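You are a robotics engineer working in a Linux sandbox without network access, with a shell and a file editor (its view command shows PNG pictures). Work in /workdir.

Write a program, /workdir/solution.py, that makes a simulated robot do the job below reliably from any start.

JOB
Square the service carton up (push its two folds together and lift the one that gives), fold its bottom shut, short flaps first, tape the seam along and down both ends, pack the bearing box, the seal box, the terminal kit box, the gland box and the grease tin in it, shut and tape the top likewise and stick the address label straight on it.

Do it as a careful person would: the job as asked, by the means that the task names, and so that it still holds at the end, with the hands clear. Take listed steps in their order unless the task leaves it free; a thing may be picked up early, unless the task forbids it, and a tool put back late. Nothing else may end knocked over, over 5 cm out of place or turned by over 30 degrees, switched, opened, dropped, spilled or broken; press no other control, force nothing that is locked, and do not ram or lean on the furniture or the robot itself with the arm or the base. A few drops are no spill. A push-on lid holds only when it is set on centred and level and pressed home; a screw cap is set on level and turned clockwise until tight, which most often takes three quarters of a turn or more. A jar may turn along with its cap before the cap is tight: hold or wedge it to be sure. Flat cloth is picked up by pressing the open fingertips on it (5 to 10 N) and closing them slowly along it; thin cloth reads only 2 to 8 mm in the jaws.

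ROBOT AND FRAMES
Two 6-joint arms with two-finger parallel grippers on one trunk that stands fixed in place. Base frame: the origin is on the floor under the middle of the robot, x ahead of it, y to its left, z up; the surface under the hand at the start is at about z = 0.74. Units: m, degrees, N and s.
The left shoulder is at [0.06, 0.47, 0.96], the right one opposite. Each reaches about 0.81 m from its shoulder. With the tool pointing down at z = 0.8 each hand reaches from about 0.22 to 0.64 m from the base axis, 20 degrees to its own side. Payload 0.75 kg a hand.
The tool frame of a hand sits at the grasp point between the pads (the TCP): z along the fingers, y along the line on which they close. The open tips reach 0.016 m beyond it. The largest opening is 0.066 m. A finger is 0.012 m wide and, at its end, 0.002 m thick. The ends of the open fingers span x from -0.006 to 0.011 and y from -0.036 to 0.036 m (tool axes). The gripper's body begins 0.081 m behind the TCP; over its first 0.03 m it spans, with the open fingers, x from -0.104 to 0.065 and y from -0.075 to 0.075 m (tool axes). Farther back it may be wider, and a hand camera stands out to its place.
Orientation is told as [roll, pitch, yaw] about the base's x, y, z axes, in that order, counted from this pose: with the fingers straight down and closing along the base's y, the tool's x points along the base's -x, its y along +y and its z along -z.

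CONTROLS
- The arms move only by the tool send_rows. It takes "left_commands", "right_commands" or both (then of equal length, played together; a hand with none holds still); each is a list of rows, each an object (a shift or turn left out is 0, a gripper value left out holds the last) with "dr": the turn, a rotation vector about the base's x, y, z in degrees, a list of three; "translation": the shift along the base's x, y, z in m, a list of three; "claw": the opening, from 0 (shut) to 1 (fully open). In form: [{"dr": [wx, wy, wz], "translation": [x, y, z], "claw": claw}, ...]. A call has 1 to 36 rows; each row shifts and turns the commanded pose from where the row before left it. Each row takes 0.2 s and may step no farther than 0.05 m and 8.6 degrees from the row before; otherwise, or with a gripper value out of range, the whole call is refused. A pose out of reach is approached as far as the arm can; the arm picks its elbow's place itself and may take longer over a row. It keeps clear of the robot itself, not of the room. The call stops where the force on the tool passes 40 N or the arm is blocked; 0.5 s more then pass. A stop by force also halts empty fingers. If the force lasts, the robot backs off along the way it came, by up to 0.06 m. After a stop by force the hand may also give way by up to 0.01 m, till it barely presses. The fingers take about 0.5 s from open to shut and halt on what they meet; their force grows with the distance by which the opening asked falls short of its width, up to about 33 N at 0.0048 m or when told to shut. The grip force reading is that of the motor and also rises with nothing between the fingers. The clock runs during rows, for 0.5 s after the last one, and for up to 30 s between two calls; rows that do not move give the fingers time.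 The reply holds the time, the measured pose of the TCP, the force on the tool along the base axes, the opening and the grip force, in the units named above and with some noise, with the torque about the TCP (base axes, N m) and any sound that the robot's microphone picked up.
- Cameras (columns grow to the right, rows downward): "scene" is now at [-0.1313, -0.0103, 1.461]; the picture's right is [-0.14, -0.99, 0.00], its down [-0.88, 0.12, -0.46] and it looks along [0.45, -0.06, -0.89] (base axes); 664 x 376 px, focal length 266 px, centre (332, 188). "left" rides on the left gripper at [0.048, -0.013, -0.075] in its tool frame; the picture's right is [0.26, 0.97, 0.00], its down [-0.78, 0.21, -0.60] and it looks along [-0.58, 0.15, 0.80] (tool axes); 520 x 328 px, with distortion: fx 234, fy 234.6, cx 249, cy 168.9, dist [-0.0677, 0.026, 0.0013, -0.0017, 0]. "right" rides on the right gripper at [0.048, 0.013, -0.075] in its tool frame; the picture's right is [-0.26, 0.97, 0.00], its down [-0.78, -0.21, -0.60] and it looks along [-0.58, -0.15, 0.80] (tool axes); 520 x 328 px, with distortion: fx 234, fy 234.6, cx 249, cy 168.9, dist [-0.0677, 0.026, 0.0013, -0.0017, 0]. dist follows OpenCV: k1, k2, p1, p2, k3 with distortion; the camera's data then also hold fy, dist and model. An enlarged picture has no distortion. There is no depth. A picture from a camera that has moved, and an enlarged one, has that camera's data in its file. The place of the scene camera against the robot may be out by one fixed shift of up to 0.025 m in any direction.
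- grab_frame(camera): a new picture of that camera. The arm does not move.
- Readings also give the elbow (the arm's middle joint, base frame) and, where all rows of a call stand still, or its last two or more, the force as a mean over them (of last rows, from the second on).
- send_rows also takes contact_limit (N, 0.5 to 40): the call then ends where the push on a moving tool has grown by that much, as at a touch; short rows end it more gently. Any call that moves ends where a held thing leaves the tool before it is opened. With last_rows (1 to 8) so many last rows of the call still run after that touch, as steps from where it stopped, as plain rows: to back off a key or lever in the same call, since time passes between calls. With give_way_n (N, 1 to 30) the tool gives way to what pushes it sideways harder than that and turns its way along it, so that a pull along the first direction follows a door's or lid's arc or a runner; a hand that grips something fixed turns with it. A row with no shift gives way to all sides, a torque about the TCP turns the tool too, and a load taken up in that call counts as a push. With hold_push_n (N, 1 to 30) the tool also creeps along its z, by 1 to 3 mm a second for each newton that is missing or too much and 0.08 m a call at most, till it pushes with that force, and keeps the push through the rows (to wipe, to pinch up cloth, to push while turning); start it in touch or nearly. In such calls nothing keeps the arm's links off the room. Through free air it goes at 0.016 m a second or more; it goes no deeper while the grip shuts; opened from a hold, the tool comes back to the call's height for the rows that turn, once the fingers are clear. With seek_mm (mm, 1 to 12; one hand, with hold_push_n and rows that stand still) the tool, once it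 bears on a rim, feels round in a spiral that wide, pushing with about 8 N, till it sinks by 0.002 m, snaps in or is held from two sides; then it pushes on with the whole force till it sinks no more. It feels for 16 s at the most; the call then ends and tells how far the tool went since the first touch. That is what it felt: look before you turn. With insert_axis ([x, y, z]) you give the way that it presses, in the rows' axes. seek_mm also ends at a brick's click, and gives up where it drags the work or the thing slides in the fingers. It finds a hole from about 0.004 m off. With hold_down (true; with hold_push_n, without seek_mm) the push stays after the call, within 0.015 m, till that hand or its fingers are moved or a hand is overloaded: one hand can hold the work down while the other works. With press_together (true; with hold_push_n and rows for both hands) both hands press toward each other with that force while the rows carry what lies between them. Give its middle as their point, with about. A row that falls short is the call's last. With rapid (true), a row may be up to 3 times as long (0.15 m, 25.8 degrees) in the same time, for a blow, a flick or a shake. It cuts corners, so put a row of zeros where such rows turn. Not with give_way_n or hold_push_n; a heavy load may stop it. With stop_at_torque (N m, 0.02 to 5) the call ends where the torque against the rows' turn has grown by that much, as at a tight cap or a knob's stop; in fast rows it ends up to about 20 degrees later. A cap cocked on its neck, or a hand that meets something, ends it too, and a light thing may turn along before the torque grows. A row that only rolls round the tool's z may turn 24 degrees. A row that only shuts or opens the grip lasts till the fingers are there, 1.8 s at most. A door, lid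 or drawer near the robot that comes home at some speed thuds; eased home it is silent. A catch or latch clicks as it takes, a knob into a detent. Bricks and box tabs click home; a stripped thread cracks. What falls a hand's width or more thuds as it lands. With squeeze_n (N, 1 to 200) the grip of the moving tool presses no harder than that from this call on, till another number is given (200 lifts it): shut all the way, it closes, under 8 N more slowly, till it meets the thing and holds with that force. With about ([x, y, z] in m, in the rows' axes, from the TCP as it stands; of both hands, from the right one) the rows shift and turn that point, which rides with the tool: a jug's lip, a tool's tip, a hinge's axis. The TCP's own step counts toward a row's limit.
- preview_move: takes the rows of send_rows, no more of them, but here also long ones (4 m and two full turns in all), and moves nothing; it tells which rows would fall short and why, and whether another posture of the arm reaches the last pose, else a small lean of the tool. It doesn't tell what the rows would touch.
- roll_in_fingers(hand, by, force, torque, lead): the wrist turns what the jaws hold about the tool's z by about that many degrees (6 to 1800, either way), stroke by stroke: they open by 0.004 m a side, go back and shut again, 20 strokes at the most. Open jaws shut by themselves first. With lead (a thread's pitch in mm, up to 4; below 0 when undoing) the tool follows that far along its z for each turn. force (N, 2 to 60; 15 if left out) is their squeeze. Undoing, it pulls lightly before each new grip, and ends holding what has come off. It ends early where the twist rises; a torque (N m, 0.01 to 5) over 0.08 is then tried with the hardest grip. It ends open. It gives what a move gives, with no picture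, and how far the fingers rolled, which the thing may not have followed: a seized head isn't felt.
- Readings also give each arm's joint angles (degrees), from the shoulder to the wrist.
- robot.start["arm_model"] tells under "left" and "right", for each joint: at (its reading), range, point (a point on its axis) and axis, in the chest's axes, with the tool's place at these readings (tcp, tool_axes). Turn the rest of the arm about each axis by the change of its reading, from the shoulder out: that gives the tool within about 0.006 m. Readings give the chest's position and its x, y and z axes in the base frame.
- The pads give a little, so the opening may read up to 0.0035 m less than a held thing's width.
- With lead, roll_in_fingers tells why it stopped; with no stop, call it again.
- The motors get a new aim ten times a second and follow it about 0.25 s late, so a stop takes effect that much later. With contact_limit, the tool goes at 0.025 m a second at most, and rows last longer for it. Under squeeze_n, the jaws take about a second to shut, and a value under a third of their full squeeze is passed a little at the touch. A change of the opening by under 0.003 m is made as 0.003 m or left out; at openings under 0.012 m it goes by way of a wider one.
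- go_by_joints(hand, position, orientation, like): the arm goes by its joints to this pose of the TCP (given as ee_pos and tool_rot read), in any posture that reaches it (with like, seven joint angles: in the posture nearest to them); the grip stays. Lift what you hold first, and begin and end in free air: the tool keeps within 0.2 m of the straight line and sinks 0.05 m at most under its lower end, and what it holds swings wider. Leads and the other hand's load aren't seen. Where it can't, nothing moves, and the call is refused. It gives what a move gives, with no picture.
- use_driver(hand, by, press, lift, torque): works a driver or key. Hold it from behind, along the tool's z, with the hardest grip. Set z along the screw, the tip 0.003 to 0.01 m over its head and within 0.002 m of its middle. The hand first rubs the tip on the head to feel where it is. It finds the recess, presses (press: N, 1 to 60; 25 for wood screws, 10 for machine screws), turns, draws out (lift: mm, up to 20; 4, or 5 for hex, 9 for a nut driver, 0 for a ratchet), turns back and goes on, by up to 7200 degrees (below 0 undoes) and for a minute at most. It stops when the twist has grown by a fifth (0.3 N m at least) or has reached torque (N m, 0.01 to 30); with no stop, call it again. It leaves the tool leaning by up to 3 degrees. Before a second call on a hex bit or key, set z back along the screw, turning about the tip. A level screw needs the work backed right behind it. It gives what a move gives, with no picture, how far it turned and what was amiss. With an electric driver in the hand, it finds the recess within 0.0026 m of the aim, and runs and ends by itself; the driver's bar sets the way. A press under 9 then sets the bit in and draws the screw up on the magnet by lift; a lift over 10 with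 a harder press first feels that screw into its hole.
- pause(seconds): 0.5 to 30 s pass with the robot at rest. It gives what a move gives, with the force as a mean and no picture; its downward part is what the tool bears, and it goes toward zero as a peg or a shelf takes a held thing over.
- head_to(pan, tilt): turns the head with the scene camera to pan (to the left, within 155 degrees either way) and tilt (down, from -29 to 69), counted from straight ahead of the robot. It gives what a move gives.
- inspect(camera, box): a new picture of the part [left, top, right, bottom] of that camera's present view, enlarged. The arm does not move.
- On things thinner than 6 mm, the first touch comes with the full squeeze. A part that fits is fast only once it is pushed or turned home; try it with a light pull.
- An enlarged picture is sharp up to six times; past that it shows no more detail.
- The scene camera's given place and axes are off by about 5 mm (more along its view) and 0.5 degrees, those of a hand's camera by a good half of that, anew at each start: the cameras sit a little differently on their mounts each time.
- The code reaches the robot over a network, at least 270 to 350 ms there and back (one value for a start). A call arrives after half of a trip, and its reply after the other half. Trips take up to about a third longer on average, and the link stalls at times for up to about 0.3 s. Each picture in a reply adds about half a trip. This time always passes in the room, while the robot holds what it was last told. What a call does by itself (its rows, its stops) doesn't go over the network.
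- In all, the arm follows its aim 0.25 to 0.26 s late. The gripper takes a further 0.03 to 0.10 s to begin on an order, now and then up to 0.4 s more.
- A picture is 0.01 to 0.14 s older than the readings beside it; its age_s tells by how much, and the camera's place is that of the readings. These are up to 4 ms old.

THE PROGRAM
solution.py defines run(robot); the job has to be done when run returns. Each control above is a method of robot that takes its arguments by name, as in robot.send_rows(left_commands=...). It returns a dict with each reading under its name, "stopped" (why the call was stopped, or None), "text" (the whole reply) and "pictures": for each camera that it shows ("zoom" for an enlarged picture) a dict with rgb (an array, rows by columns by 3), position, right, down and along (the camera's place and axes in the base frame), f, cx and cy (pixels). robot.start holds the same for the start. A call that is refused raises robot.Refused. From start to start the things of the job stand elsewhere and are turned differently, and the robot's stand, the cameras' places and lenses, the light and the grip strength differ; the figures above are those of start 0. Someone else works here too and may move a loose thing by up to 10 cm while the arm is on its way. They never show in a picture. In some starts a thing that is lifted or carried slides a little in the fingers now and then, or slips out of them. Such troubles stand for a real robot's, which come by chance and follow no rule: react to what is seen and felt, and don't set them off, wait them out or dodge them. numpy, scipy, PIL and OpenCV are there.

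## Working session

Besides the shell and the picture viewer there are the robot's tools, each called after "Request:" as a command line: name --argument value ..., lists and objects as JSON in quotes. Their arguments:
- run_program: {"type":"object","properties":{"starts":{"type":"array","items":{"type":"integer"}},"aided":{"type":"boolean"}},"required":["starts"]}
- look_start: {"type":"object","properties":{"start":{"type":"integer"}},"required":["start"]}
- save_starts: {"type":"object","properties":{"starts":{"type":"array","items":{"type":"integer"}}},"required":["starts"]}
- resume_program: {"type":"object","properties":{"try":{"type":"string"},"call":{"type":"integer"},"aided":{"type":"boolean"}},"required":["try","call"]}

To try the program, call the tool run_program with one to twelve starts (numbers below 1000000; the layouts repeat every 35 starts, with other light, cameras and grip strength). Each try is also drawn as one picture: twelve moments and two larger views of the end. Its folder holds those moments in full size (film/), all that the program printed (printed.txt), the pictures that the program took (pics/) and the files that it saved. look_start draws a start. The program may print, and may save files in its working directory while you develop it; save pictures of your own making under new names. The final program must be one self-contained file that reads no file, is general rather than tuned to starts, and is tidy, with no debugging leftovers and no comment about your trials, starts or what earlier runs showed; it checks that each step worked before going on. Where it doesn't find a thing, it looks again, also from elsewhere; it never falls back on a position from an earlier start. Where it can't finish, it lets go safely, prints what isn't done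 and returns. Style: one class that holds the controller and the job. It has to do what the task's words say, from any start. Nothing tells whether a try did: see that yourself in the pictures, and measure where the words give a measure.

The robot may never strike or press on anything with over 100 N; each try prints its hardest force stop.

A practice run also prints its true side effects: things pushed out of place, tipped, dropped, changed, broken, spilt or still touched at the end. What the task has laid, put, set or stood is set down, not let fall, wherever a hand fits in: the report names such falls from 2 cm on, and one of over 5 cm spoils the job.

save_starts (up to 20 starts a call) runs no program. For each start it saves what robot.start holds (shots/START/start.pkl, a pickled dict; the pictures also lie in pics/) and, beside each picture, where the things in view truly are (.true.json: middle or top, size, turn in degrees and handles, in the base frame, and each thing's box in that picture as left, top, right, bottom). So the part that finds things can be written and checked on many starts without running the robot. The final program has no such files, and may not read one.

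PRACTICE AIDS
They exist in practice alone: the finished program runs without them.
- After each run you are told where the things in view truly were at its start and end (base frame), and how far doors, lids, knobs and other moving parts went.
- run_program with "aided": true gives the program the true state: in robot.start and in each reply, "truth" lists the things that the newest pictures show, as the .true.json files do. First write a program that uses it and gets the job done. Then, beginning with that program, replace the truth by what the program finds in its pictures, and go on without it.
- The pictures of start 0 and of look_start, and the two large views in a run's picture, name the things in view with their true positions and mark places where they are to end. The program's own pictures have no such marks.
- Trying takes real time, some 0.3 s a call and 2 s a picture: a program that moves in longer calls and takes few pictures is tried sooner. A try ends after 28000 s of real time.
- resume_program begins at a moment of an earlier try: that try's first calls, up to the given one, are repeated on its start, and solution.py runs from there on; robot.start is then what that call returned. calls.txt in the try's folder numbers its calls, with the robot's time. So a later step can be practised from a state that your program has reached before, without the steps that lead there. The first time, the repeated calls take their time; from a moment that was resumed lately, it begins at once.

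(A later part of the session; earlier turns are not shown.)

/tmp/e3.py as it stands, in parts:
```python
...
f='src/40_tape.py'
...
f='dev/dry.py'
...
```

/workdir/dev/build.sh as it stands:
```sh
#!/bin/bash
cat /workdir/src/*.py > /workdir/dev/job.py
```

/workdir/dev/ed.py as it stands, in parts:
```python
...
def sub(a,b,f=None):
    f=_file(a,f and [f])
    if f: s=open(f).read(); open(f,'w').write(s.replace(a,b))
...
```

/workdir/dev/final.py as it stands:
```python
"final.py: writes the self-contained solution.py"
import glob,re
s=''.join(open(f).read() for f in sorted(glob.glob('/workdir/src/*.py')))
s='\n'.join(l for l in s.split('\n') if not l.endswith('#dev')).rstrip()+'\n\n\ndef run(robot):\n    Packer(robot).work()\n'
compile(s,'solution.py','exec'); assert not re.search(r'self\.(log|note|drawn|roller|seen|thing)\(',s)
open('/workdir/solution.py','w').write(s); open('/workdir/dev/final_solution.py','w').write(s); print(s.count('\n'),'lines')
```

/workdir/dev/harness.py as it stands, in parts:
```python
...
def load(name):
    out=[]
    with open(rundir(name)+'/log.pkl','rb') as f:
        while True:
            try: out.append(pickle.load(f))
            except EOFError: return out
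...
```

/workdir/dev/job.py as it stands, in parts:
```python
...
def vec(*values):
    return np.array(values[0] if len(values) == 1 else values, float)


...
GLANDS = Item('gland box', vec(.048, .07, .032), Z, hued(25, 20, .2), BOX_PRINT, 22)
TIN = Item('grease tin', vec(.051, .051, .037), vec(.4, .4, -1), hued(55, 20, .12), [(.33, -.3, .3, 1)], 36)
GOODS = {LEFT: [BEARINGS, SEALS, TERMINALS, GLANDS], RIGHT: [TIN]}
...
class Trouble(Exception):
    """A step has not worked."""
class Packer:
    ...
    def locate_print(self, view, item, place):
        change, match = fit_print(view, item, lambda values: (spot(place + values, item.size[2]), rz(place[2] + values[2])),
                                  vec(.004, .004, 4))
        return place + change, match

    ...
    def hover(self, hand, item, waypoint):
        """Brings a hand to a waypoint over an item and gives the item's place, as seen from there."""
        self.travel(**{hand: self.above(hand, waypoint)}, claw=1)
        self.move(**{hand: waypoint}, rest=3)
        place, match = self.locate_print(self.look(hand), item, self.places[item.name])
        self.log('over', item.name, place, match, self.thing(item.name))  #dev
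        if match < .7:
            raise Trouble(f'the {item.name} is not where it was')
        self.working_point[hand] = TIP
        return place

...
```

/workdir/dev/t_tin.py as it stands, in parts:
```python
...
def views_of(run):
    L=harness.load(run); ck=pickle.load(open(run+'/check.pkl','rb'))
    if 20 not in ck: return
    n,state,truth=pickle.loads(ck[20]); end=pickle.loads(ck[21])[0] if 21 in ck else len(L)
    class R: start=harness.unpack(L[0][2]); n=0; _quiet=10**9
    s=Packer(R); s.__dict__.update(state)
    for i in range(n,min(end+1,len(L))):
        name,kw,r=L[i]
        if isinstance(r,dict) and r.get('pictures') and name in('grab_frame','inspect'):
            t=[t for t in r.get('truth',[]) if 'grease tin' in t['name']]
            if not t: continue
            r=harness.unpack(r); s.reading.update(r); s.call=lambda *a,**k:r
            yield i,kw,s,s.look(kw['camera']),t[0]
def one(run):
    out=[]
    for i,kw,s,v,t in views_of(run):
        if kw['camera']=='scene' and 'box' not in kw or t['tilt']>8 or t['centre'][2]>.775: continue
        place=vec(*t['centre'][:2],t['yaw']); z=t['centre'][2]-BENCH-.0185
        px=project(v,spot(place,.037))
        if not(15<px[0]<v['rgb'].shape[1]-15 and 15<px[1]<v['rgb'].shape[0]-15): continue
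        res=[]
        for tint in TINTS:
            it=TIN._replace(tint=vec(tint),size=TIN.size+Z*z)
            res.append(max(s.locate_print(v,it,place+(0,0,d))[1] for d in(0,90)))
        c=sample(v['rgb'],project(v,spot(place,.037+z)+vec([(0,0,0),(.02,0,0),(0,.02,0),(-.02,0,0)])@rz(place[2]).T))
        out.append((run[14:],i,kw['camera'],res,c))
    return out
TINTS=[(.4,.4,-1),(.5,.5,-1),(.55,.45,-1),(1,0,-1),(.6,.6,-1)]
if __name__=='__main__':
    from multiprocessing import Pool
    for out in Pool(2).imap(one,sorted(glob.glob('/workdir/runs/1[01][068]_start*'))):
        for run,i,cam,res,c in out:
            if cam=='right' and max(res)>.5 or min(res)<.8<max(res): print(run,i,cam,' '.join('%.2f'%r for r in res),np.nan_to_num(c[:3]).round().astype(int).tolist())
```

View /workdir/dev/v.png

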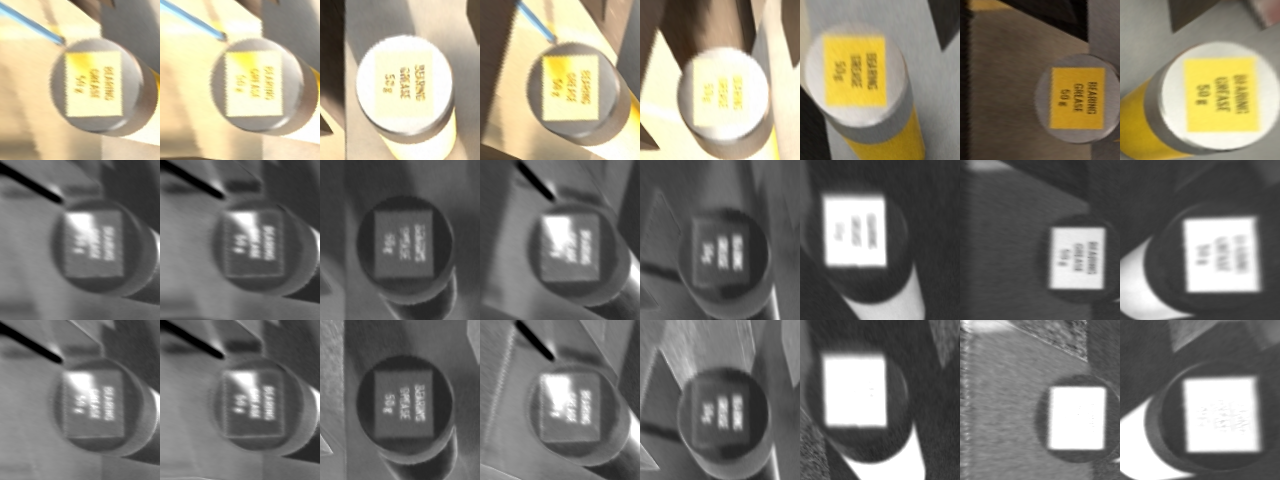

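```bash
cd /workdir && grep -h "over grease" runs/110_start{3,6,11}/dbg.txt runs/108_start{1,8,9}/dbg.txt | cut -c1-140 | head -20; python3 - <<'EOF'
import sys; sys.path.insert(0,'/workdir/dev'); import harness
L=harness.load('110_start6'); print([t for t in L[667][2]['truth'] if 'tin' in t['name']])
EOF
```

```text
[669] over grease tin [253m -344m 89.8] 577m [258m -345m 758m -90 0]
[684] over grease tin [251m -337m 93.4] 493m [258m -345m 758m -90 0]
[699] over grease tin [251m -338m 273.3] 501m [258m -345m 758m -90 0]
[710] over grease tin [255m -346m 89.2] 564m [258m -345m 758m -90 0]
[725] over grease tin [253m -343m 89.7] 550m [258m -345m 758m -90 0]
[740] over grease tin [255m -344m 88.7] 647m [258m -345m 758m -90 0]
[755] over grease tin [254m -343m 268.9] 563m [258m -345m 758m -90 0]
[783] over grease tin [255m -343m 268.5] 557m [258m -345m 758m -90 0]
[798] over grease tin [252m -338m 273.4] 524m [258m -345m 758m -90 0]
[813] over grease tin [253m -338m 273.8] 527m [258m -345m 758m -90 0]
[824] over grease tin [255m -346m 89.4] 601m [258m -345m 758m -90 0]
[839] over grease tin [252m -338m 273.8] 519m [258m -345m 758m -90 0]
[854] over grease tin [254m -344m 88.8] 657m [258m -345m 758m -90 0]
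[869] over grease tin [254m -343m 268.8] 555m [258m -345m 758m -90 0]
[667] over grease tin [303m -318m 82.7] 960m [303m -321m 758m -98 0]
[730] over grease tin [222m -374m 90.2] 937m [220m -370m 758m -90 0]
[764] over grease tin [285m -339m 344.8] 961m [283m -336m 758m 165 0]
[711] over grease tin [390 36 0 0 0] [261m -388m 83.2] 938m [256m -391m 758m -98 0]
[816] over grease tin [390 36 0 0 0] [312m -327m 75.8] 937m [309m -328m 758m -105 0]
[722] over grease tin [270 36 0 0 0] [260m -268m 266.4] 953m [256m -265m 758m -93 0]
[{'name': 'grease tin', 'centre': [0.303, -0.321, 0.758], 'size': [0.051, 0.051, 0.037], 'yaw': -98.0, 'tilt': 0, 'foot_top_z': [0.74, 0.777]}]
```

```bash
cd /workdir && python3 - <<'EOF'
s=open('dev/t_tin.py').read()
s=s.replace("        name,kw,r=L[i]\n","        name,kw,r=L[i]\n        if isinstance(r,dict): s.reading.update(r)\n")
s=s.replace("""        for tint in TINTS:
            it=TIN._replace(tint=vec(tint),size=TIN.size+Z*z)
            res.append(max(s.locate_print(v,it,place+(0,0,d))[1] for d in(0,90)))
""","""        for tint,f in TINTS:
            it=TIN._replace(tint=X,size=TIN.size+Z*z); w=dict(v,rgb=np.repeat(f(v['rgb']@vec(tint),v['rgb'])[...,None],3,2).astype('f4'))
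            p,m=max((s.locate_print(w,it,place+(.002,.002,d)) for d in(0,90)),key=lambda r:r[1]); res.append((m,*(p-place)[:2]*1e3))
""")
s=s.replace("TINTS=[(.4,.4,-1),(.5,.5,-1),(.55,.45,-1),(1,0,-1),(.6,.6,-1)]","""I=lambda y,c:y
TINTS=[((.4,.4,-1),I),((.5,.5,-1),I),((.5,.5,-1),lambda y,c:np.clip(y,0,60)),((.5,.5,-1),lambda y,c:np.tanh(y/50)),((0,1,-1),lambda y,c:np.tanh(y/40)),((-.5,1.5,-1),lambda y,c:np.tanh(y/40))]""")
s=s.replace("""if cam=='right' and max(res)>.5 or min(res)<.8<max(res): print(run,i,cam,' '.join('%.2f'%r for r in res),np.nan_to_num(c[:3]).round().astype(int).tolist())""","""if cam=='right' and max(res)[0]>.5 or min(res)[0]<.8<max(res)[0]: print(run,i,cam,' | '.join('%.2f %2.0f %2.0f'%r for r in res))""")
open('dev/t_tin.py','w').write(s)
EOF
OMP_NUM_THREADS=1 timeout 560 python3 dev/t_tin.py | awk 'NR%2==0 || !/start3/' | head -50
```

```text
106_start10 819 right 0.97  4  5 | 0.98  4  5 | 0.92  3  5 | 0.92  3  5 | 0.90  3  5 | 0.92  3  5
106_start14 686 right 0.95 -2 -6 | 0.96 -2 -6 | 0.97 -2 -6 | 0.95 -2 -6 | 0.95 -2 -6 | 0.95 -2 -6
106_start14 713 scene 0.85 -3 -9 | 0.82 -3 -9 | 0.72 -3 -9 | 0.75 -3 -9 | 0.77 -3 -9 | 0.83 -3 -9
106_start22 648 right 0.94 -8  3 | 0.95 -8  3 | 0.86 -8  3 | 0.87 -8  3 | 0.88 -8  3 | 0.91 -8  3
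106_start3 712 right 0.59 -6  4 | 0.68 -4  1 | 0.73 -4 -0 | 0.75 -4  0 | 0.79 -4 -0 | 0.83 -4 -0
106_start3 727 right 0.64 -4  2 | 0.73 -4  1 | 0.76 -4 -0 | 0.76 -4  0 | 0.79 -4 -0 | 0.84 -5 -0
106_start3 742 right 0.50 -8 -3 | 0.69 -5 -0 | 0.74 -5 -0 | 0.72 -5 -0 | 0.78 -5  0 | 0.84 -4  0
106_start3 764 left 0.69 -2 -0 | 0.77 -3  1 | 0.79 -3  1 | 0.78 -3  1 | 0.81 -3  1 | 0.83 -4  1
106_start3 783 right 0.44 -9 -3 | 0.57 -6 -1 | 0.61 -6 -1 | 0.59 -6 -1 | 0.68 -6 -0 | 0.76 -5  0
106_start3 798 right 0.49 -8 -3 | 0.64 -5 -0 | 0.69 -5 -0 | 0.67 -5 -0 | 0.75 -5  0 | 0.81 -5  0
106_start3 826 right 0.58 -6 -0 | 0.77 -5  1 | 0.82 -5  1 | 0.79 -5  1 | 0.84 -5  1 | 0.88 -4  1
106_start3 841 right 0.56 -6 -1 | 0.77 -5  0 | 0.82 -5  0 | 0.79 -5  0 | 0.84 -4  0 | 0.89 -4  0
106_start3 856 right 0.49 -8 -3 | 0.66 -5 -0 | 0.72 -5 -0 | 0.70 -5 -0 | 0.77 -5 -0 | 0.83 -4  0
106_start3 878 left 0.70 -3 -0 | 0.79 -3  1 | 0.80 -3  1 | 0.79 -3  0 | 0.81 -4  1 | 0.83 -4  1
106_start3 893 left 0.70 -3 -1 | 0.79 -3  1 | 0.80 -3  1 | 0.80 -3  0 | 0.81 -3  1 | 0.83 -4  1
106_start3 908 left 0.70 -3 -1 | 0.79 -3  0 | 0.80 -3  0 | 0.79 -3  0 | 0.82 -3  0 | 0.84 -4  1
106_start4 710 right 0.92  1 -0 | 0.96  1 -0 | 0.98  1 -0 | 0.97  1 -0 | 0.97  1 -0 | 0.98  1 -0
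108_start1 707 left 0.76  8  3 | 0.82  7  3 | 0.75  9  4 | 0.74  8  4 | 0.77  8  3 | 0.81  7  2
108_start1 711 right 0.96  5  4 | 0.97  5  4 | 0.96  5  4 | 0.96  5  4 | 0.95  5  4 | 0.95  5  4
108_start12 659 right 0.93 -3 -2 | 0.97 -3 -2 | 0.98 -3 -2 | 0.97 -3 -2 | 0.97 -3 -2 | 0.97 -3 -2
108_start8 816 right 0.96  3  2 | 0.97  3  2 | 0.94  3  2 | 0.93  3  2 | 0.93  3  2 | 0.95  3  2
108_start9 722 right 0.97  4 -3 | 0.97  4 -3 | 0.96  4 -3 | 0.96  4 -3 | 0.96  4 -3 | 0.97  4 -3
110_start11 730 right 0.95  1 -3 | 0.96  2 -3 | 0.95  1 -3 | 0.95  1 -3 | 0.94  1 -3 | 0.94  2 -3
110_start11 764 right 0.97  3 -4 | 0.97  3 -4 | 0.95  3 -4 | 0.96  3 -4 | 0.95  3 -4 | 0.95  3 -4
110_start3 665 left 0.35 -2 -1 | 0.57 -0  2 | 0.51 -1  1 | 0.55 -1  1 | 0.68 -0  1 | 0.83 -1  2
110_start3 680 left 0.31 -3 -2 | 0.53 -1  1 | 0.49 -2  0 | 0.52 -2  1 | 0.66 -1  2 | 0.83 -1  2
110_start3 695 left 0.34 -3 -2 | 0.58 -1  1 | 0.54 -1  1 | 0.56 -1  0 | 0.70 -1  1 | 0.84 -1  1
110_start3 710 right 0.57 -4 -0 | 0.74 -3 -0 | 0.76 -3 -0 | 0.77 -3 -0 | 0.84 -4 -0 | 0.91 -4 -1
110_start3 725 right 0.58 -5  4 | 0.67 -4  2 | 0.71 -4  1 | 0.72 -4  1 | 0.77 -4  1 | 0.82 -4  0
110_start3 740 right 0.65 -4  1 | 0.76 -4  1 | 0.79 -4  1 | 0.79 -4  0 | 0.82 -4  0 | 0.87 -4  0
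110_start3 755 right 0.58 -4  4 | 0.68 -3  1 | 0.73 -3  1 | 0.73 -3  1 | 0.79 -4  0 | 0.84 -4  0
110_start3 779 left 0.37 -1 -0 | 0.58  1  2 | 0.52 -0  1 | 0.54 -0  1 | 0.66 -0  1 | 0.81 -1  2
110_start3 794 left 0.34 -0  1 | 0.57  2  4 | 0.53  1  3 | 0.54  0  2 | 0.68  1  3 | 0.83 -0  3
110_start3 809 left 0.36 -2 -1 | 0.59  0  2 | 0.50 -1  1 | 0.55 -1  1 | 0.68 -0  2 | 0.83 -1  2
110_start3 824 right 0.61 -3 -0 | 0.77 -3 -0 | 0.80 -3 -0 | 0.79 -3 -0 | 0.86 -3 -0 | 0.92 -3 -0
110_start3 839 right 0.54 -5  6 | 0.62 -4  3 | 0.64 -3  3 | 0.65 -3  1 | 0.71 -3  1 | 0.77 -4  0
110_start3 854 right 0.66 -4  1 | 0.76 -4  1 | 0.80 -4  0 | 0.79 -4  0 | 0.82 -4  0 | 0.87 -4  0
110_start3 869 right 0.58 -4  4 | 0.67 -3  1 | 0.72 -3  1 | 0.72 -4  1 | 0.77 -4  0 | 0.82 -4  0
110_start6 663 left 0.70  1  2 | 0.78 -2  2 | 0.52 -0  2 | 0.72 -0  2 | 0.80 -2  2 | 0.82 -3  1
110_start6 667 right 0.97  0  4 | 0.97  0  4 | 0.92  0  4 | 0.93  0  4 | 0.93  0  4 | 0.94  0  4
```

```bash
cd /workdir && python3 - <<'EOF'
import re
s=open('dev/t_tin.py').read()
s=re.sub(r"TINTS=\[.*\]\n","TINTS=[((.4,.4,-1),I),((-.5,1.5,-1),I),((-1,2,-1),I),((-.5,1.5,-1),lambda y,c:np.tanh(y/60)),((-1,2,-1),lambda y,c:np.tanh(y/60))]\n",s)
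s=s[:s.index("if __name__")]+"""if __name__=='__main__':
    from multiprocessing import Pool
    rows={}
    for out in Pool(2).imap(one,sorted(glob.glob('/workdir/runs/1[01][068]_start*'))):
        for run,i,cam,res,c in out:
            if max(res)[0]>.72: rows.setdefault((run[-6:]=='start3',cam),[]).append([r[0] for r in res])
    for k,r in sorted(rows.items()): print(k,len(r),'min',np.min(r,0).round(2),'p25',np.percentile(r,25,axis=0).round(2),'med',np.median(r,0).round(2))
"""
open('dev/t_tin.py','w').write(s)
EOF
OMP_NUM_THREADS=1 timeout 560 python3 dev/t_tin.py
```

```text
(False, 'left') 12 min [0.58 0.72 0.72 0.73 0.73] p25 [0.75 0.83 0.83 0.83 0.82] med [0.93 0.96 0.96 0.97 0.97]
(False, 'right') 11 min [0.92 0.95 0.95 0.93 0.94] p25 [0.95 0.96 0.96 0.96 0.96] med [0.96 0.97 0.96 0.97 0.97]
(False, 'scene') 41 min [0.79 0.76 0.74 0.77 0.75] p25 [0.92 0.92 0.92 0.92 0.92] med [0.93 0.93 0.93 0.94 0.94]
(True, 'left') 26 min [0.31 0.77 0.79 0.78 0.81] p25 [0.36 0.82 0.84 0.83 0.85] med [0.5  0.83 0.85 0.84 0.86]
(True, 'right') 27 min [0.44 0.66 0.69 0.72 0.75] p25 [0.54 0.76 0.79 0.83 0.86] med [0.58 0.8  0.83 0.85 0.89]
(True, 'scene') 54 min [0.86 0.9  0.91 0.9  0.9 ] p25 [0.87 0.91 0.91 0.9  0.9 ] med [0.89 0.92 0.91 0.91 0.91]
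```

```bash
cd /workdir && cat > /tmp/e2.py <<'EOF'
from ed import *
sub("vec(.051, .051, .037), vec(.4, .4, -1),","vec(.051, .051, .037), vec(-1, 2, -1),")
sub("""        if match < .7:
            raise Trouble(f'the {item.name} is not where it was')""","""        if match < .65:
            raise Trouble(f'the {item.name} is not where it was')""")
EOF
PYTHONPATH=dev python3 /tmp/e2.py; cat src/40_tape.py src/60_close.py src/70_label.py; cat dev/sum.py
```

```text
    # ---- The tape gun ----

    def with_gun(self, point, rotation, force=ZERO, part=ROLLER):
        """The right hand's waypoint that has a part of the gun at `point`."""
        origin, axes = self.gun_in_hand
        return at(point, rotation @ axes.T, force, origin + axes @ part)

    def over_gun(self, place, height=.07):
        """The hand's waypoint over the lying gun's handle, as little askew as its wrist allows."""
        def over(skew, roll, height):
            return at(placed([GUN_GRIP], place)[0] + Z * height * .6, gun_rotation(place[2] + skew, 0, roll) @ GUN_HOLD,
                      offset=Z * height / 2)

        ways = (0, 4), (0, 9), (3, 12), (7, 14), (11, 16), (15, 18), (20, 20)
        return over(*next((way for way in ways if all(-164 < self.joints(RIGHT, over(*way, up))[5] < 0 for up in (0, .07))),
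                          ways[-1]), height)

    def gun_raising(self, lift=0.):
        """The gun's way from lying to upright. Its heel stays on the bench at first, or it would droop in the fingers."""
        point, rotation, _ = self.over_gun(self.gun_place, 0)
        yaw, _, first = Rotation.from_matrix(rotation @ GUN_HOLD.T).as_euler('ZYX', degrees=True)
        heel = point + rz(yaw) @ (GUN_HEEL - GUN_GRIP)
        pull, turn = max(.03, heel[0] - .6), (yaw + 20) / 2
        return [self.with_gun(heel - X * pull * share + Z * lift * roll / 60, gun_rotation(yaw - turn * share, pitch, roll), part=GUN_HEEL)
                for share, pitch, roll in ((0, 0, first), (0, 6, first + 12), (.2, 11, 39), (.55, 15, 49), (1, 20, 60))
                ] + [self.with_gun(vec(.48, -.38, BENCH + .08), gun_rotation(-40, 75))]

    def by_handle(self, place, height=.07):
        return at(placed([GUN_GRIP - X * .02], place)[0] + Z * height, aim(place[2], 5), offset=ZERO)

    def slide_gun(self, by):
        """Pushes the lying gun along the bench by its handle."""
        place = self.reach_over(RIGHT, GUN, self.by_handle)
        self.move(right=self.by_handle(place, .04), claw=.7)
        self.settle(RIGHT)
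        self.move(right=self.by_handle(place, .003), speed=.05)
        self.settle(RIGHT)
        self.grip(0, RIGHT)
        self.move(right=self.by_handle(place + by, .003), speed=.04)
        self.grip(.7, RIGHT)
        self.note('gun slid', by, self.thing(GUN.name), at=spot(place))  #dev
        self.move(right=[lifted := self.by_handle(place + by), self.above(RIGHT, lifted)])
        self.gun_slid = self.gun_slid + by
        self.park(RIGHT)

    def room_at_gun(self, place):
        """How far the hand keeps from the robot's platform in taking the gun."""
        pose = placed([GUN_GRIP], place)[0], rz(place[2]) @ GUN_HOLD
        return clearance(swept([pose], OPENING), [self.obstacles['platform']])

    def free_gun(self):
        """Pushes the gun out if it lies too near to the robot to be taken."""
        def cost(by):
            track = np.concatenate([placed([GUN_PLAN], place + by * share)[0] for share in (.5, 1)])
            return 20 * max(0, .02 - self.room_at_gun(place + by)) + 10 * max(0, .008 - clearance(track, others)) + np.linalg.norm(by)

        self.park(RIGHT)
        others = [obstacle for name, obstacle in self.obstacles.items() if 'gun' not in name] + [self.bulk()]
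        if (place := self.find(GUN)) is not None and self.room_at_gun(place) < .006:
            self.slide_gun(min(block(np.arange(.02, .15, .01), np.arange(-.08, .081, .02), [0]), key=cost))

    def take_gun(self):
        """The wrist has to be bent back for taking it and forward for taping, or a joint would meet its end."""
        self.free_gun()
        self.flip_wrist(RIGHT)
        self.gun_place = self.reach_over(RIGHT, GUN, self.over_gun)
        if self.room_at_gun(self.gun_place) < -.012:
            raise Trouble('the tape gun lies too near to the robot')
        self.move(right=self.over_gun(self.gun_place, .04), claw=.7)
        self.settle(RIGHT)
        self.move(right=self.over_gun(self.gun_place, .001), speed=.05)
        self.settle(RIGHT)
        self.grip(0, RIGHT)
        self.note('gun gripped', self.opening(RIGHT), at=spot(self.gun_place))  #dev
        self.gun_in_hand = -GUN_HOLD.T @ GUN_GRIP, GUN_HOLD.T
        self.load[RIGHT] = 2, ZERO
        *on_bench, upright = self.gun_raising()
        self.move(right=on_bench, turning=25)
        self.load[RIGHT] = 3.9, (GUN_CENTRE - GUN_GRIP) @ GUN_HOLD
        self.move(right=upright, turning=25)
        self.flip_wrist(RIGHT)
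        self.travel(right=self.with_gun(vec(.42, -.28, BENCH + .16), gun_rotation(self.carton[2], 90)), rest=3)
        self.measure_gun((.004, .001, .003, 2, 8, 2))

    def measure_gun(self, doubt=(.001, .0005, .001, .5, 3, 2)):
        """Sees how the gun sits in the fingers."""
        view, (point, rotation), (origin, axes) = self.look(RIGHT), self.pose(RIGHT), self.gun_in_hand

        def model(values):
            turned = axes @ spin(values[3:])
            self.gun_in_hand = origin + axes @ (GUN_GRIP + values[:3]) - turned @ GUN_GRIP, turned
            return [point + (self.gun_in_hand[0] + part @ turned.T) @ rotation.T for part in GUN.outline], [view]

        values = fit_outline(model, np.zeros(6), vec(doubt), WARM, 45)
        shape, _ = model(values)
        self.working_point[RIGHT] = self.gun_in_hand[0] + self.gun_in_hand[1] @ ROLLER
        self.drawn('tape gun', [view], shape, values, confirmed(view, shape, WARM))  #dev

    def roller_push(self, way):
        """How hard the roller presses this way, from the torque on the wrist's last joint, which has little friction."""
        rotation, (weight, centre) = self.pose(RIGHT)[1], self.load[RIGHT]
        torque = self.reading['right_moment'] + np.cross(rotation @ centre, Z * weight)
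        return torque @ rotation[:, 2] / (np.cross(way, rotation @ self.working_point[RIGHT]) @ rotation[:, 2])

    def put_gun_back(self):
        self.flip_wrist(RIGHT)
        upright, *on_bench = self.gun_raising(.012)[::-1]
        self.travel(right=upright)
        self.move(right=on_bench[0], turning=25)
        self.load[RIGHT] = 2, ZERO
        self.move(right=on_bench[1:], turning=25)
        self.load[RIGHT], self.working_point[RIGHT] = (0, ZERO), ZERO
        self.shift(right=-Z * .005, speed=.03)
        self.grip(.6, RIGHT)
        self.move(right=self.over_gun(self.gun_place))
        self.flip_wrist(RIGHT)
        if self.gun_slid.any():
            self.slide_gun(-self.gun_slid)

    def tape_seam(self):
        """Rolls the tape up the far end, along the seam and down the near end, and cuts it there."""
        turn, end = rz(self.carton[2]), .124 + ROLLER_RADIUS

        def roller(u, height, pitch, force=ZERO, by=ZERO):
            point = spot(self.carton, self.rim + .002) + turn @ (vec(u, 0, height) + by)
            return self.with_gun(point, gun_rotation(self.carton[2], pitch), turn @ force)

        def roll(way, station, force, depth=0.):
            swerve = Y * way[0] * .003          # against the gun's, as it is pushed
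            self.move(right=roller(*station, way * force, way * depth + swerve), speed=.03, turning=15, rows=3, rest=2)
            self.settle(RIGHT, rounds=1, along=(Y, Z) if way[0] else [Y])
            self.roller('roll', depth, self.roller_push(turn @ way))  #dev

        def along_wall(way, stations, droop):
            """The gun yields and droops in the fingers, so it is pushed on at each station until the tape is heard to run."""
            depth = .004
            for height, pitch in stations:
                self.heard = ''
                while True:
                    roll(way, (-way[0] * end, height + droop * depth, pitch), 4, depth)
                    if (push := self.roller_push(turn @ way)) < -2:
                        raise Trouble('the roller has not got onto the end of the carton')
                    if 'rip' in self.heard or depth > .035 or push > 6.3:
                        break
                    depth += .004
            return depth

        def round_edge(*stations):
            self.trim[RIGHT] = np.zeros(6)
            self.move(right=[roller(*station) for station in stations], speed=.03, turning=15, rest=2)
            self.measure_gun()
            self.move(right=roller(*stations[-1]))
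            self.settle(RIGHT)
            self.roller('edge')  #dev

        def beside_seam(height, press=0.):
            return self.on_carton(vec(0, .06, self.rim + .002 + height), aim(-90, 45), -Z * press)

        self.move(right=[roller(.16, -.01, 95, by=-Y * .16), roller(end + .02, -.04, 104), roller(end + .012, -.048, 108)])
        round_edge((end + .006, -.048, 108))
        along_wall(-X, ((-.047, 108), (-.028, 106), (-.01, 104)), .3)
        round_edge((end + .002, -.006, 99), (end + .002, .012, 97), (.126, .02, 97), (.11, .019, 97))
        for u in (.11, .087, .064, .04):
            roll(-Z, (u, ROLLER_RADIUS, 97), 6.5)
        self.shift(left=Z * .025)
        self.move([shifted(self.goal[LEFT], turn @ vec(-.04, .09, .03)), beside_seam(.04), beside_seam(.012)])
        self.settle(LEFT)
        self.move(beside_seam(0, 12), rows=4)
        self.note('side')  #dev
        self.measure_gun()
        for u, pitch in ((.01, 86), (-.02, 70), (-.05, 55), (-.08, 42), (-.1, 34), (-.118, 28)):
            roll(-Z, (u, ROLLER_RADIUS, pitch), 6.5, np.interp(pitch, (28, 70), (.007, 0)))
        round_edge((.008 - end, .018, 27), (-.016 - end, .01, 25), (-.016 - end, -.004, 22))
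        round_edge((-.008 - end, -.014, 20))
        depth = along_wall(X, ((-.013, 20), (-.028, 22), (-.044, 26)), .4)
        for pitch in (34, 44, 52, 58, 64):
            if 'snap' not in self.heard:
                roll(X, (-end, -.042, pitch), 4, depth / 2)
        self.move(right=roller(-end - .02, -.03, 52), speed=.03)
        self.roller('away')  #dev
        self.move(right=[roller(-end - .025, .04, 55), roller(-end, .04, 65, by=-Y * .16)])
        self.measure_gun()
        self.shift(left=Z * .05)
        self.park(LEFT)

    def check_tape(self):
        """Looks for the tape's deeper colour all along the seam, and down both ends."""
        def blueness(view, path, ws):
            colours = sample(view['rgb'], project(view, vec([placed([path + Y * w], self.carton)[0] for w in ws])))
            return np.nanmedian(colours[..., 2] / (colours[..., 0] + 1), 0)

        self.find_standing(90, 90, 3)
        top = block(np.arange(-.11, .111, .02), [0], [self.rim + .002])
        near, far = (block([u], [0], self.rim - vec(.01, .028, .047)) for u in (-.124, .124))
        front = self.zoom(spot(self.carton, self.rim), .16)
        eye, target = placed([vec([(.23, -.13, self.rim + .11), far[1]])], self.carton)[0]
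        self.travel(right=facing(RIGHT, eye, target), rest=3)
        parts = [blueness(view, path, np.linspace(-.012, .012, 7)) / blueness(view, path, (-.06, -.05, -.04, .04, .05, .06))
                 for view, path in ((self.look(RIGHT), far), (front, top), (front, near))]
        self.park(RIGHT)
        self.log('tape', np.concatenate(parts))  #dev
        if any(ratios.max() > .85 or np.abs(np.diff(ratios)).max() > .2 for ratios in parts):
            raise Trouble('the tape has a gap')

    # ---- Closing and labelling ----

    def close_front_flap(self):
        """Turns the carton to where both hands reach its short flaps, and bends the front flap upright again."""
        self.find_standing(0, (AJAR, 0), 8)
        self.take_long_flaps()
        self.slide_to(vec(max(.355, self.edge + .065), self.site[1] + .01, -60))
        self.bend_front_flap((10, 20), 2)
        self.leave_long_flaps()
        self.find_standing(0, 0, 6)

    def fold_short_top_flaps(self):
        self.fold_short_flaps(146)
        self.find_standing(90, 0, 5)

    def turn_back(self):
        self.take_long_flaps()
        self.slide_to(self.taping_place())
        self.leave_long_flaps()
        self.find_standing(90, 0, 5)

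    def by_label(self, point, yaw, lean, skew):
        """The left hand's waypoint that has the label's near end between its fingertips, the label pointing along `yaw`."""
        rotation = aim(yaw, lean, -90)
        return at(point, spin(rotation[:, 1] * skew) @ rotation)

    def label_grasp(self, place):
        """The lean and skew that have room at the feeder and can also lay the label on the carton."""
        options = [(-1, None)]
        for lean, skew in product((70, 60, 80, 50), range(-45, 46, 15)):
            way = [self.by_label(spot(moved(place, y=y), FEEDER[2] + up), place[2] + 90, lean, skew)
                   for y, up in ((-.075, 0), (-PINCH, 0), (-.09, .08), (-.015, .12))]
            way += [self.by_label(spot(moved(self.carton, -PINCH, LABEL_W), up), self.carton[2], laying, skew)
                    for up, laying in ((.2, 70), (.11, 50))]
            if all(self.reachable(LEFT, pose) for pose in way):
                cloud = swept(way[:2], .035)
                room = min(clearance(cloud, self.in_the_way(LABEL)), cloud[:, 2].min() - BENCH, .015)
                options.append((room - (abs(lean - 68) + abs(skew)) / 10000, (lean, skew)))
        self.log('label grasp', *max(options))  #dev
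        if max(options)[0] < -.005:
            raise Trouble('there is no room to take the label')
        return max(options)[1]

    def take_label(self):
        """Pinches the end that overhangs the feeder, and peels the label off."""
        def pinch(y, up=0.):
            return self.by_label(spot(moved(place, y=y), FEEDER[2] + .001 + up), place[2] + 90, lean, self.label_skew)

        self.survey(LEFT, [LABEL])
        place = self.places[LABEL.name]
        self.travel(facing(LEFT, spot(place + (vec(.2, .4, 0) - place) * .3, .25), spot(place, FEEDER[2])), rest=3)
        place, match = self.locate_print(self.look(LEFT), LABEL, place)
        self.log('label', place, match, self.thing(LABEL.name))  #dev
        if match < .75:
            raise Trouble('the label is not where it was')
        self.flip_wrist(LEFT)
        lean, self.label_skew = self.label_grasp(place)
        self.working_point[LEFT] = TIP
        self.travel(pinch(-.09, .08), claw=.5)
        self.move(pinch(-.075))
        self.settle(LEFT)
        self.move(pinch(-PINCH), speed=.04)
        self.settle(LEFT)
        self.grip(0, LEFT)
        self.note('pinched', self.thing(LABEL.name), at=spot(place, .08), radius=.1)  #dev
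        self.move([pinch(.027 - PINCH, .063), pinch(.027 - PINCH, .12)], speed=.03)
        self.note('peeled', self.thing(LABEL.name), at=spot(place, .15), radius=.12)  #dev

    def stick_label(self):
        """The left hand lays it down from its far end, and the right one presses it on all over."""
        def holding(u, up, lean):
            return self.by_label(spot(moved(self.carton, u - PINCH, w), self.rim + .002 + up), self.carton[2] + turn,
                                 lean, self.label_skew)

        def pressing(u, across, up=0.):
            return self.on_carton(vec(u, LABEL_W + across, self.rim + .002 + up), aim(90, 20, 90), -Z * 5 * (up == 0))

        def dab(*us):
            self.move(right=[pressing(u, across * (-1) ** i, up) for i, u in enumerate(us)
                             for across in (-.028, -.01, .01, .028) for up in (.012, 0, 0, .012)], speed=.04, rows=2)

        w, turn = LABEL_W, 0
        middle = spot(moved(self.carton, 0, w), self.rim + .06)
        self.travel(holding(.014, .085, 70), facing(RIGHT, middle + rz(self.carton[2]) @ vec(.03, -.13, .14), middle), rest=3)
        self.settle(LEFT)
        view, (point, rotation) = self.look(RIGHT), self.pose(LEFT)

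        def hanging(values):
            axes = rz(self.carton[2]) @ spin(Y * (40 + values[3])) @ spin(vec(values[4], 0, 0)) @ rz(values[5] - 90)
            return point + rotation @ TIP + values[:3] + axes @ Y * PINCH, axes

        values, match = fit_print(view, LABEL, hanging, vec(.004, .004, .004, 8, 4, 4))
        self.log('hanging', values, match, self.thing(LABEL.name), hanging(values)[0])  #dev
        if match < .45:
            raise Trouble('the label is not in the fingers')
        if abs(values[5]) > 4:
            turn, w = -values[5], w - values[:3] @ rz(self.carton[2]) @ Y - PINCH * np.radians(-values[5])
        self.move([holding(.014, .05, 70), holding(.004, .025, 60), holding(0, .009, 50)], speed=.025)
        self.note('laid', self.thing(LABEL.name), radius=.12)  #dev
        self.travel(right=pressing(.047, 0, .04), claw=0)
        self.move(right=pressing(.047, 0, .012))
        self.settle(RIGHT)
        dab(.047, .028)
        self.move(right=[pressing(.028, 0, .012), pressing(.028, 0)], speed=.04, rows=2)
        self.note('rubbed', self.thing(LABEL.name), radius=.12)  #dev
        self.grip(.2, LEFT)
        self.move([holding(-.03, .011, 50), holding(-.06, .03, 50)], speed=.02)
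        self.note('left', self.thing(LABEL.name), radius=.12)  #dev
        self.move(holding(-.06, .1, 50))
        self.flip_wrist(LEFT)
        self.move(right=pressing(.028, 0, .012), speed=.04)
        dab(.01, -.01, -.028, -.047)
        self.shift(right=Z * .06)
        self.find_standing(90, 90, 3)
        place, match = self.locate_print(self.look(RIGHT), LABEL._replace(size=LABEL.size * (1, 1, 0) + Z * (self.rim + .002)),
                                         moved(self.carton, 0, LABEL_W) - Z * 90)
        self.note('stuck', place, match, self.thing(LABEL.name), radius=.12)  #dev
        if match < .7 or abs(wrap(place[2] - self.carton[2], 90)) > 8:
            raise Trouble('the label does not lie flat and straight')
"sum.py try [pattern]: one block per start with the notable log lines"
import sys,glob,re
pat=sys.argv[2] if len(sys.argv)>2 else r'TROUBLE|STOP|drag|aside|END|Error'
for d in sorted(glob.glob(f'/workdir/runs/{sys.argv[1]}*/'),key=lambda d:int(re.search(r'start(\d+)',d)[1])):
    step=''; print('==',d.split('/')[-2])
    try: L=open(d+'dbg.txt').read().split('\n')
    except Exception: continue
    for l in L:
        if 'STEP' in l: step=' '.join(l.split()[2:4])
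        elif re.search(pat,l): print(f' ({step})',l[:int(sys.argv[3]) if len(sys.argv)>3 else 190])
```

```bash
cd /workdir && python3 dev/final.py
```

```text
1964 lines
```

Request:
run_program --starts '[13]'

```text
start 13: the program ran to its end; ended at 1978 s after 951 calls; force stops 0; side effects: none; picture: runs/111_start13/film.png
truly, at the start (base frame, m): service carton middle [0.406, -0.011, 0.742], turned -78.0 degrees; bearing box middle [0.357, 0.166, 0.757], turned 163.0 degrees; service carton inside top [0.362, -0.02, 0.828], turned -78.0 degrees; seal box middle [0.318, 0.335, 0.752], turned 91.0 degrees; terminal kit box middle [0.446, 0.247, 0.758], turned 101.0 degrees; gland box middle [0.438, 0.326, 0.756], turned -89.0 degrees; grease tin middle [0.313, -0.384, 0.758], turned -86.0 degrees; address label middle [0.607, 0.253, 0.815], turned -70.0 degrees; service carton front bottom flap middle [0.314, -0.031, 0.742], turned to 0.0 degrees (shut 90.0, open 0.0); service carton left bottom flap middle [0.31, 0.004, 0.749], turned to 0.0 degrees (shut 90.0, open 0.0); service carton back bottom flap middle [0.35, -0.197, 0.752], turned to 0.0 degrees (shut 90.0, open 0.0); service carton left wall middle [0.398, 0.024, 0.749], turned to 2.0 degrees (shut 90.0, open 0.0); service carton back wall middle [0.442, -0.177, 0.752], turned to 178.0 degrees (shut 90.0, open 0.0); label feeder middle [0.632, 0.262, 0.777], turned -70.0 degrees; parcel tape roll middle [0.49, 0.465, 0.764], turned -90.0 degrees; service carton front top flap middle [0.497, 0.009, 0.742], turned to 0.0 degrees (shut 90.0, open 0.0)
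truly, at the end (base frame, m): service carton middle [0.318, -0.129, 0.792], turned 153.0 degrees; address label middle [0.338, -0.087, 0.845], turned -117.0 degrees; service carton front top flap middle [0.337, -0.091, 0.843], turned to 90.3 degrees (shut 90.0, open 0.0); service carton left top flap middle [0.429, -0.087, 0.839], turned to 90.0 degrees (shut 90.0, open 0.0); service carton right top flap middle [0.287, -0.018, 0.839], turned to 90.0 degrees (shut 90.0, open 0.0); service carton back top flap middle [0.379, -0.014, 0.843], turned to 89.9 degrees (shut 90.0, open 0.0); service carton left wall middle [0.467, -0.107, 0.792], turned to 91.0 degrees (shut 90.0, open 0.0); service carton right wall middle [0.249, 0.002, 0.792], turned to 91.0 degrees (shut 90.0, open 0.0); service carton back wall middle [0.398, 0.025, 0.792], turned to 89.0 degrees (shut 90.0, open 0.0); red tape gun middle [0.497, -0.422, 0.769], turned 4.0 degrees
truly, parts that move: service carton front bottom flap turns from 90 (shut) to 0 (open) degrees: 0 at the start, -0.6 to 90.4 on the way, 90 at the end; service carton left bottom flap turns from 90 (shut) to 0 (open) degrees: 0 at the start, -39.2 to 151.6 on the way, 89.7 at the end; service carton back bottom flap turns from 90 (shut) to 0 (open) degrees: 0 at the start, 0 to 90.4 on the way, 90 at the end; service carton left wall turns from 90 (shut) to 0 (open) degrees: 2 at the start, 2 to 135 on the way, 91 at the end; service carton back wall turns from 90 (shut) to 0 (open) degrees: 178 at the start, 45 to 178 on the way, 89 at the end; service carton front top flap turns from 90 (shut) to 0 (open) degrees: 0 at the start, -72.9 to 90.3 on the way, 90.3 at the end; service carton left top flap turns from 90 (shut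) to 0 (open) degrees: 0 at the start, -0.1 to 131.6 on the way, 90 at the end; service carton back top flap turns from 90 (shut) to 0 (open) degrees: 0 at the start, -28.3 to 90.3 on the way, 89.9 at the end
The carton is packed, taped and labelled.
```

View /workdir/runs/111_start13/film.png

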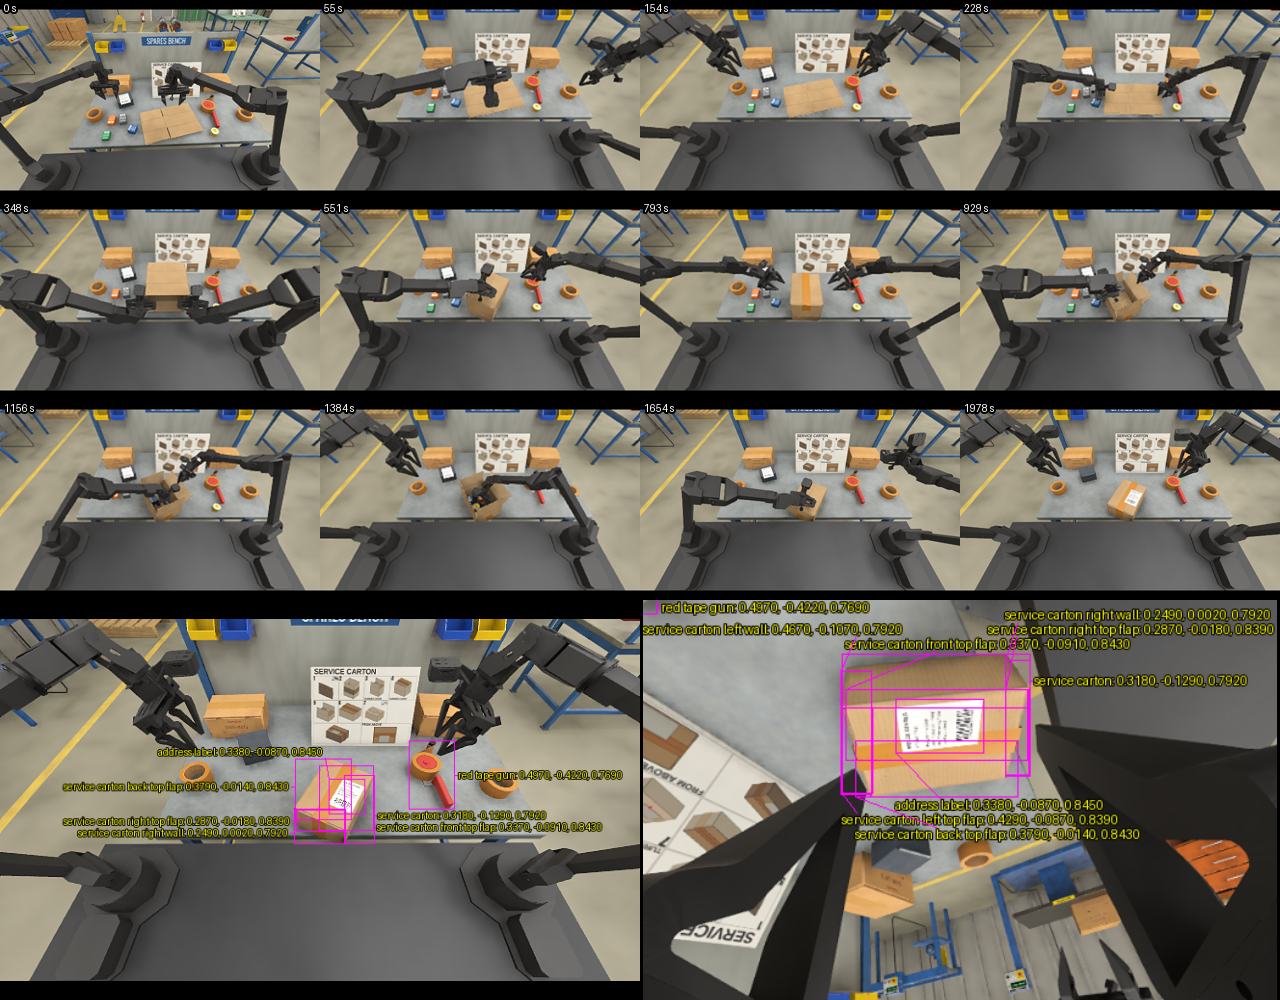

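```bash
cd /workdir && ls runs/111_start13 runs/111_start13/film && cat runs/111_start13/printed.txt; cat dev/rips.sh
```

```text
runs/111_start13:
calls.txt
film
film.png
pics
printed.txt
solution.py

runs/111_start13/film:
00_0s.png
01_55s.png
02_154s.png
03_228s.png
04_348s.png
05_551s.png
06_793s.png
07_929s.png
08_1156s.png
09_1384s.png
10_1654s.png
11_1978s.png
The carton is packed, taped and labelled.
#!/bin/bash
for r in "$@"; do for d in runs/$r*; do echo $d; awk '/STEP (10|27) /{p=1;c=0} p&&/\] (roll|edge|heard|press)/{ if($2=="heard") printf "%s ", $3 $4 $5 $6; else if($2=="edge"){printf "| "} else {match($0,/true \[[^]]*\]/); t=substr($0,RSTART+6,RLENGTH-7); gsub("m","",t); split(t,a," "); if (a[1]+0>125||a[1]+0<-125) printf "(%s %s w%s h%s) ",$3,$4,a[2],a[3]; else printf ".%s ",a[2]} } /STEP (11|28) /{p=0; print ""}' $d/dbg.txt; done; done
```

```bash
cd /workdir && python3 dev/go.py
```

```text
(no output)
```

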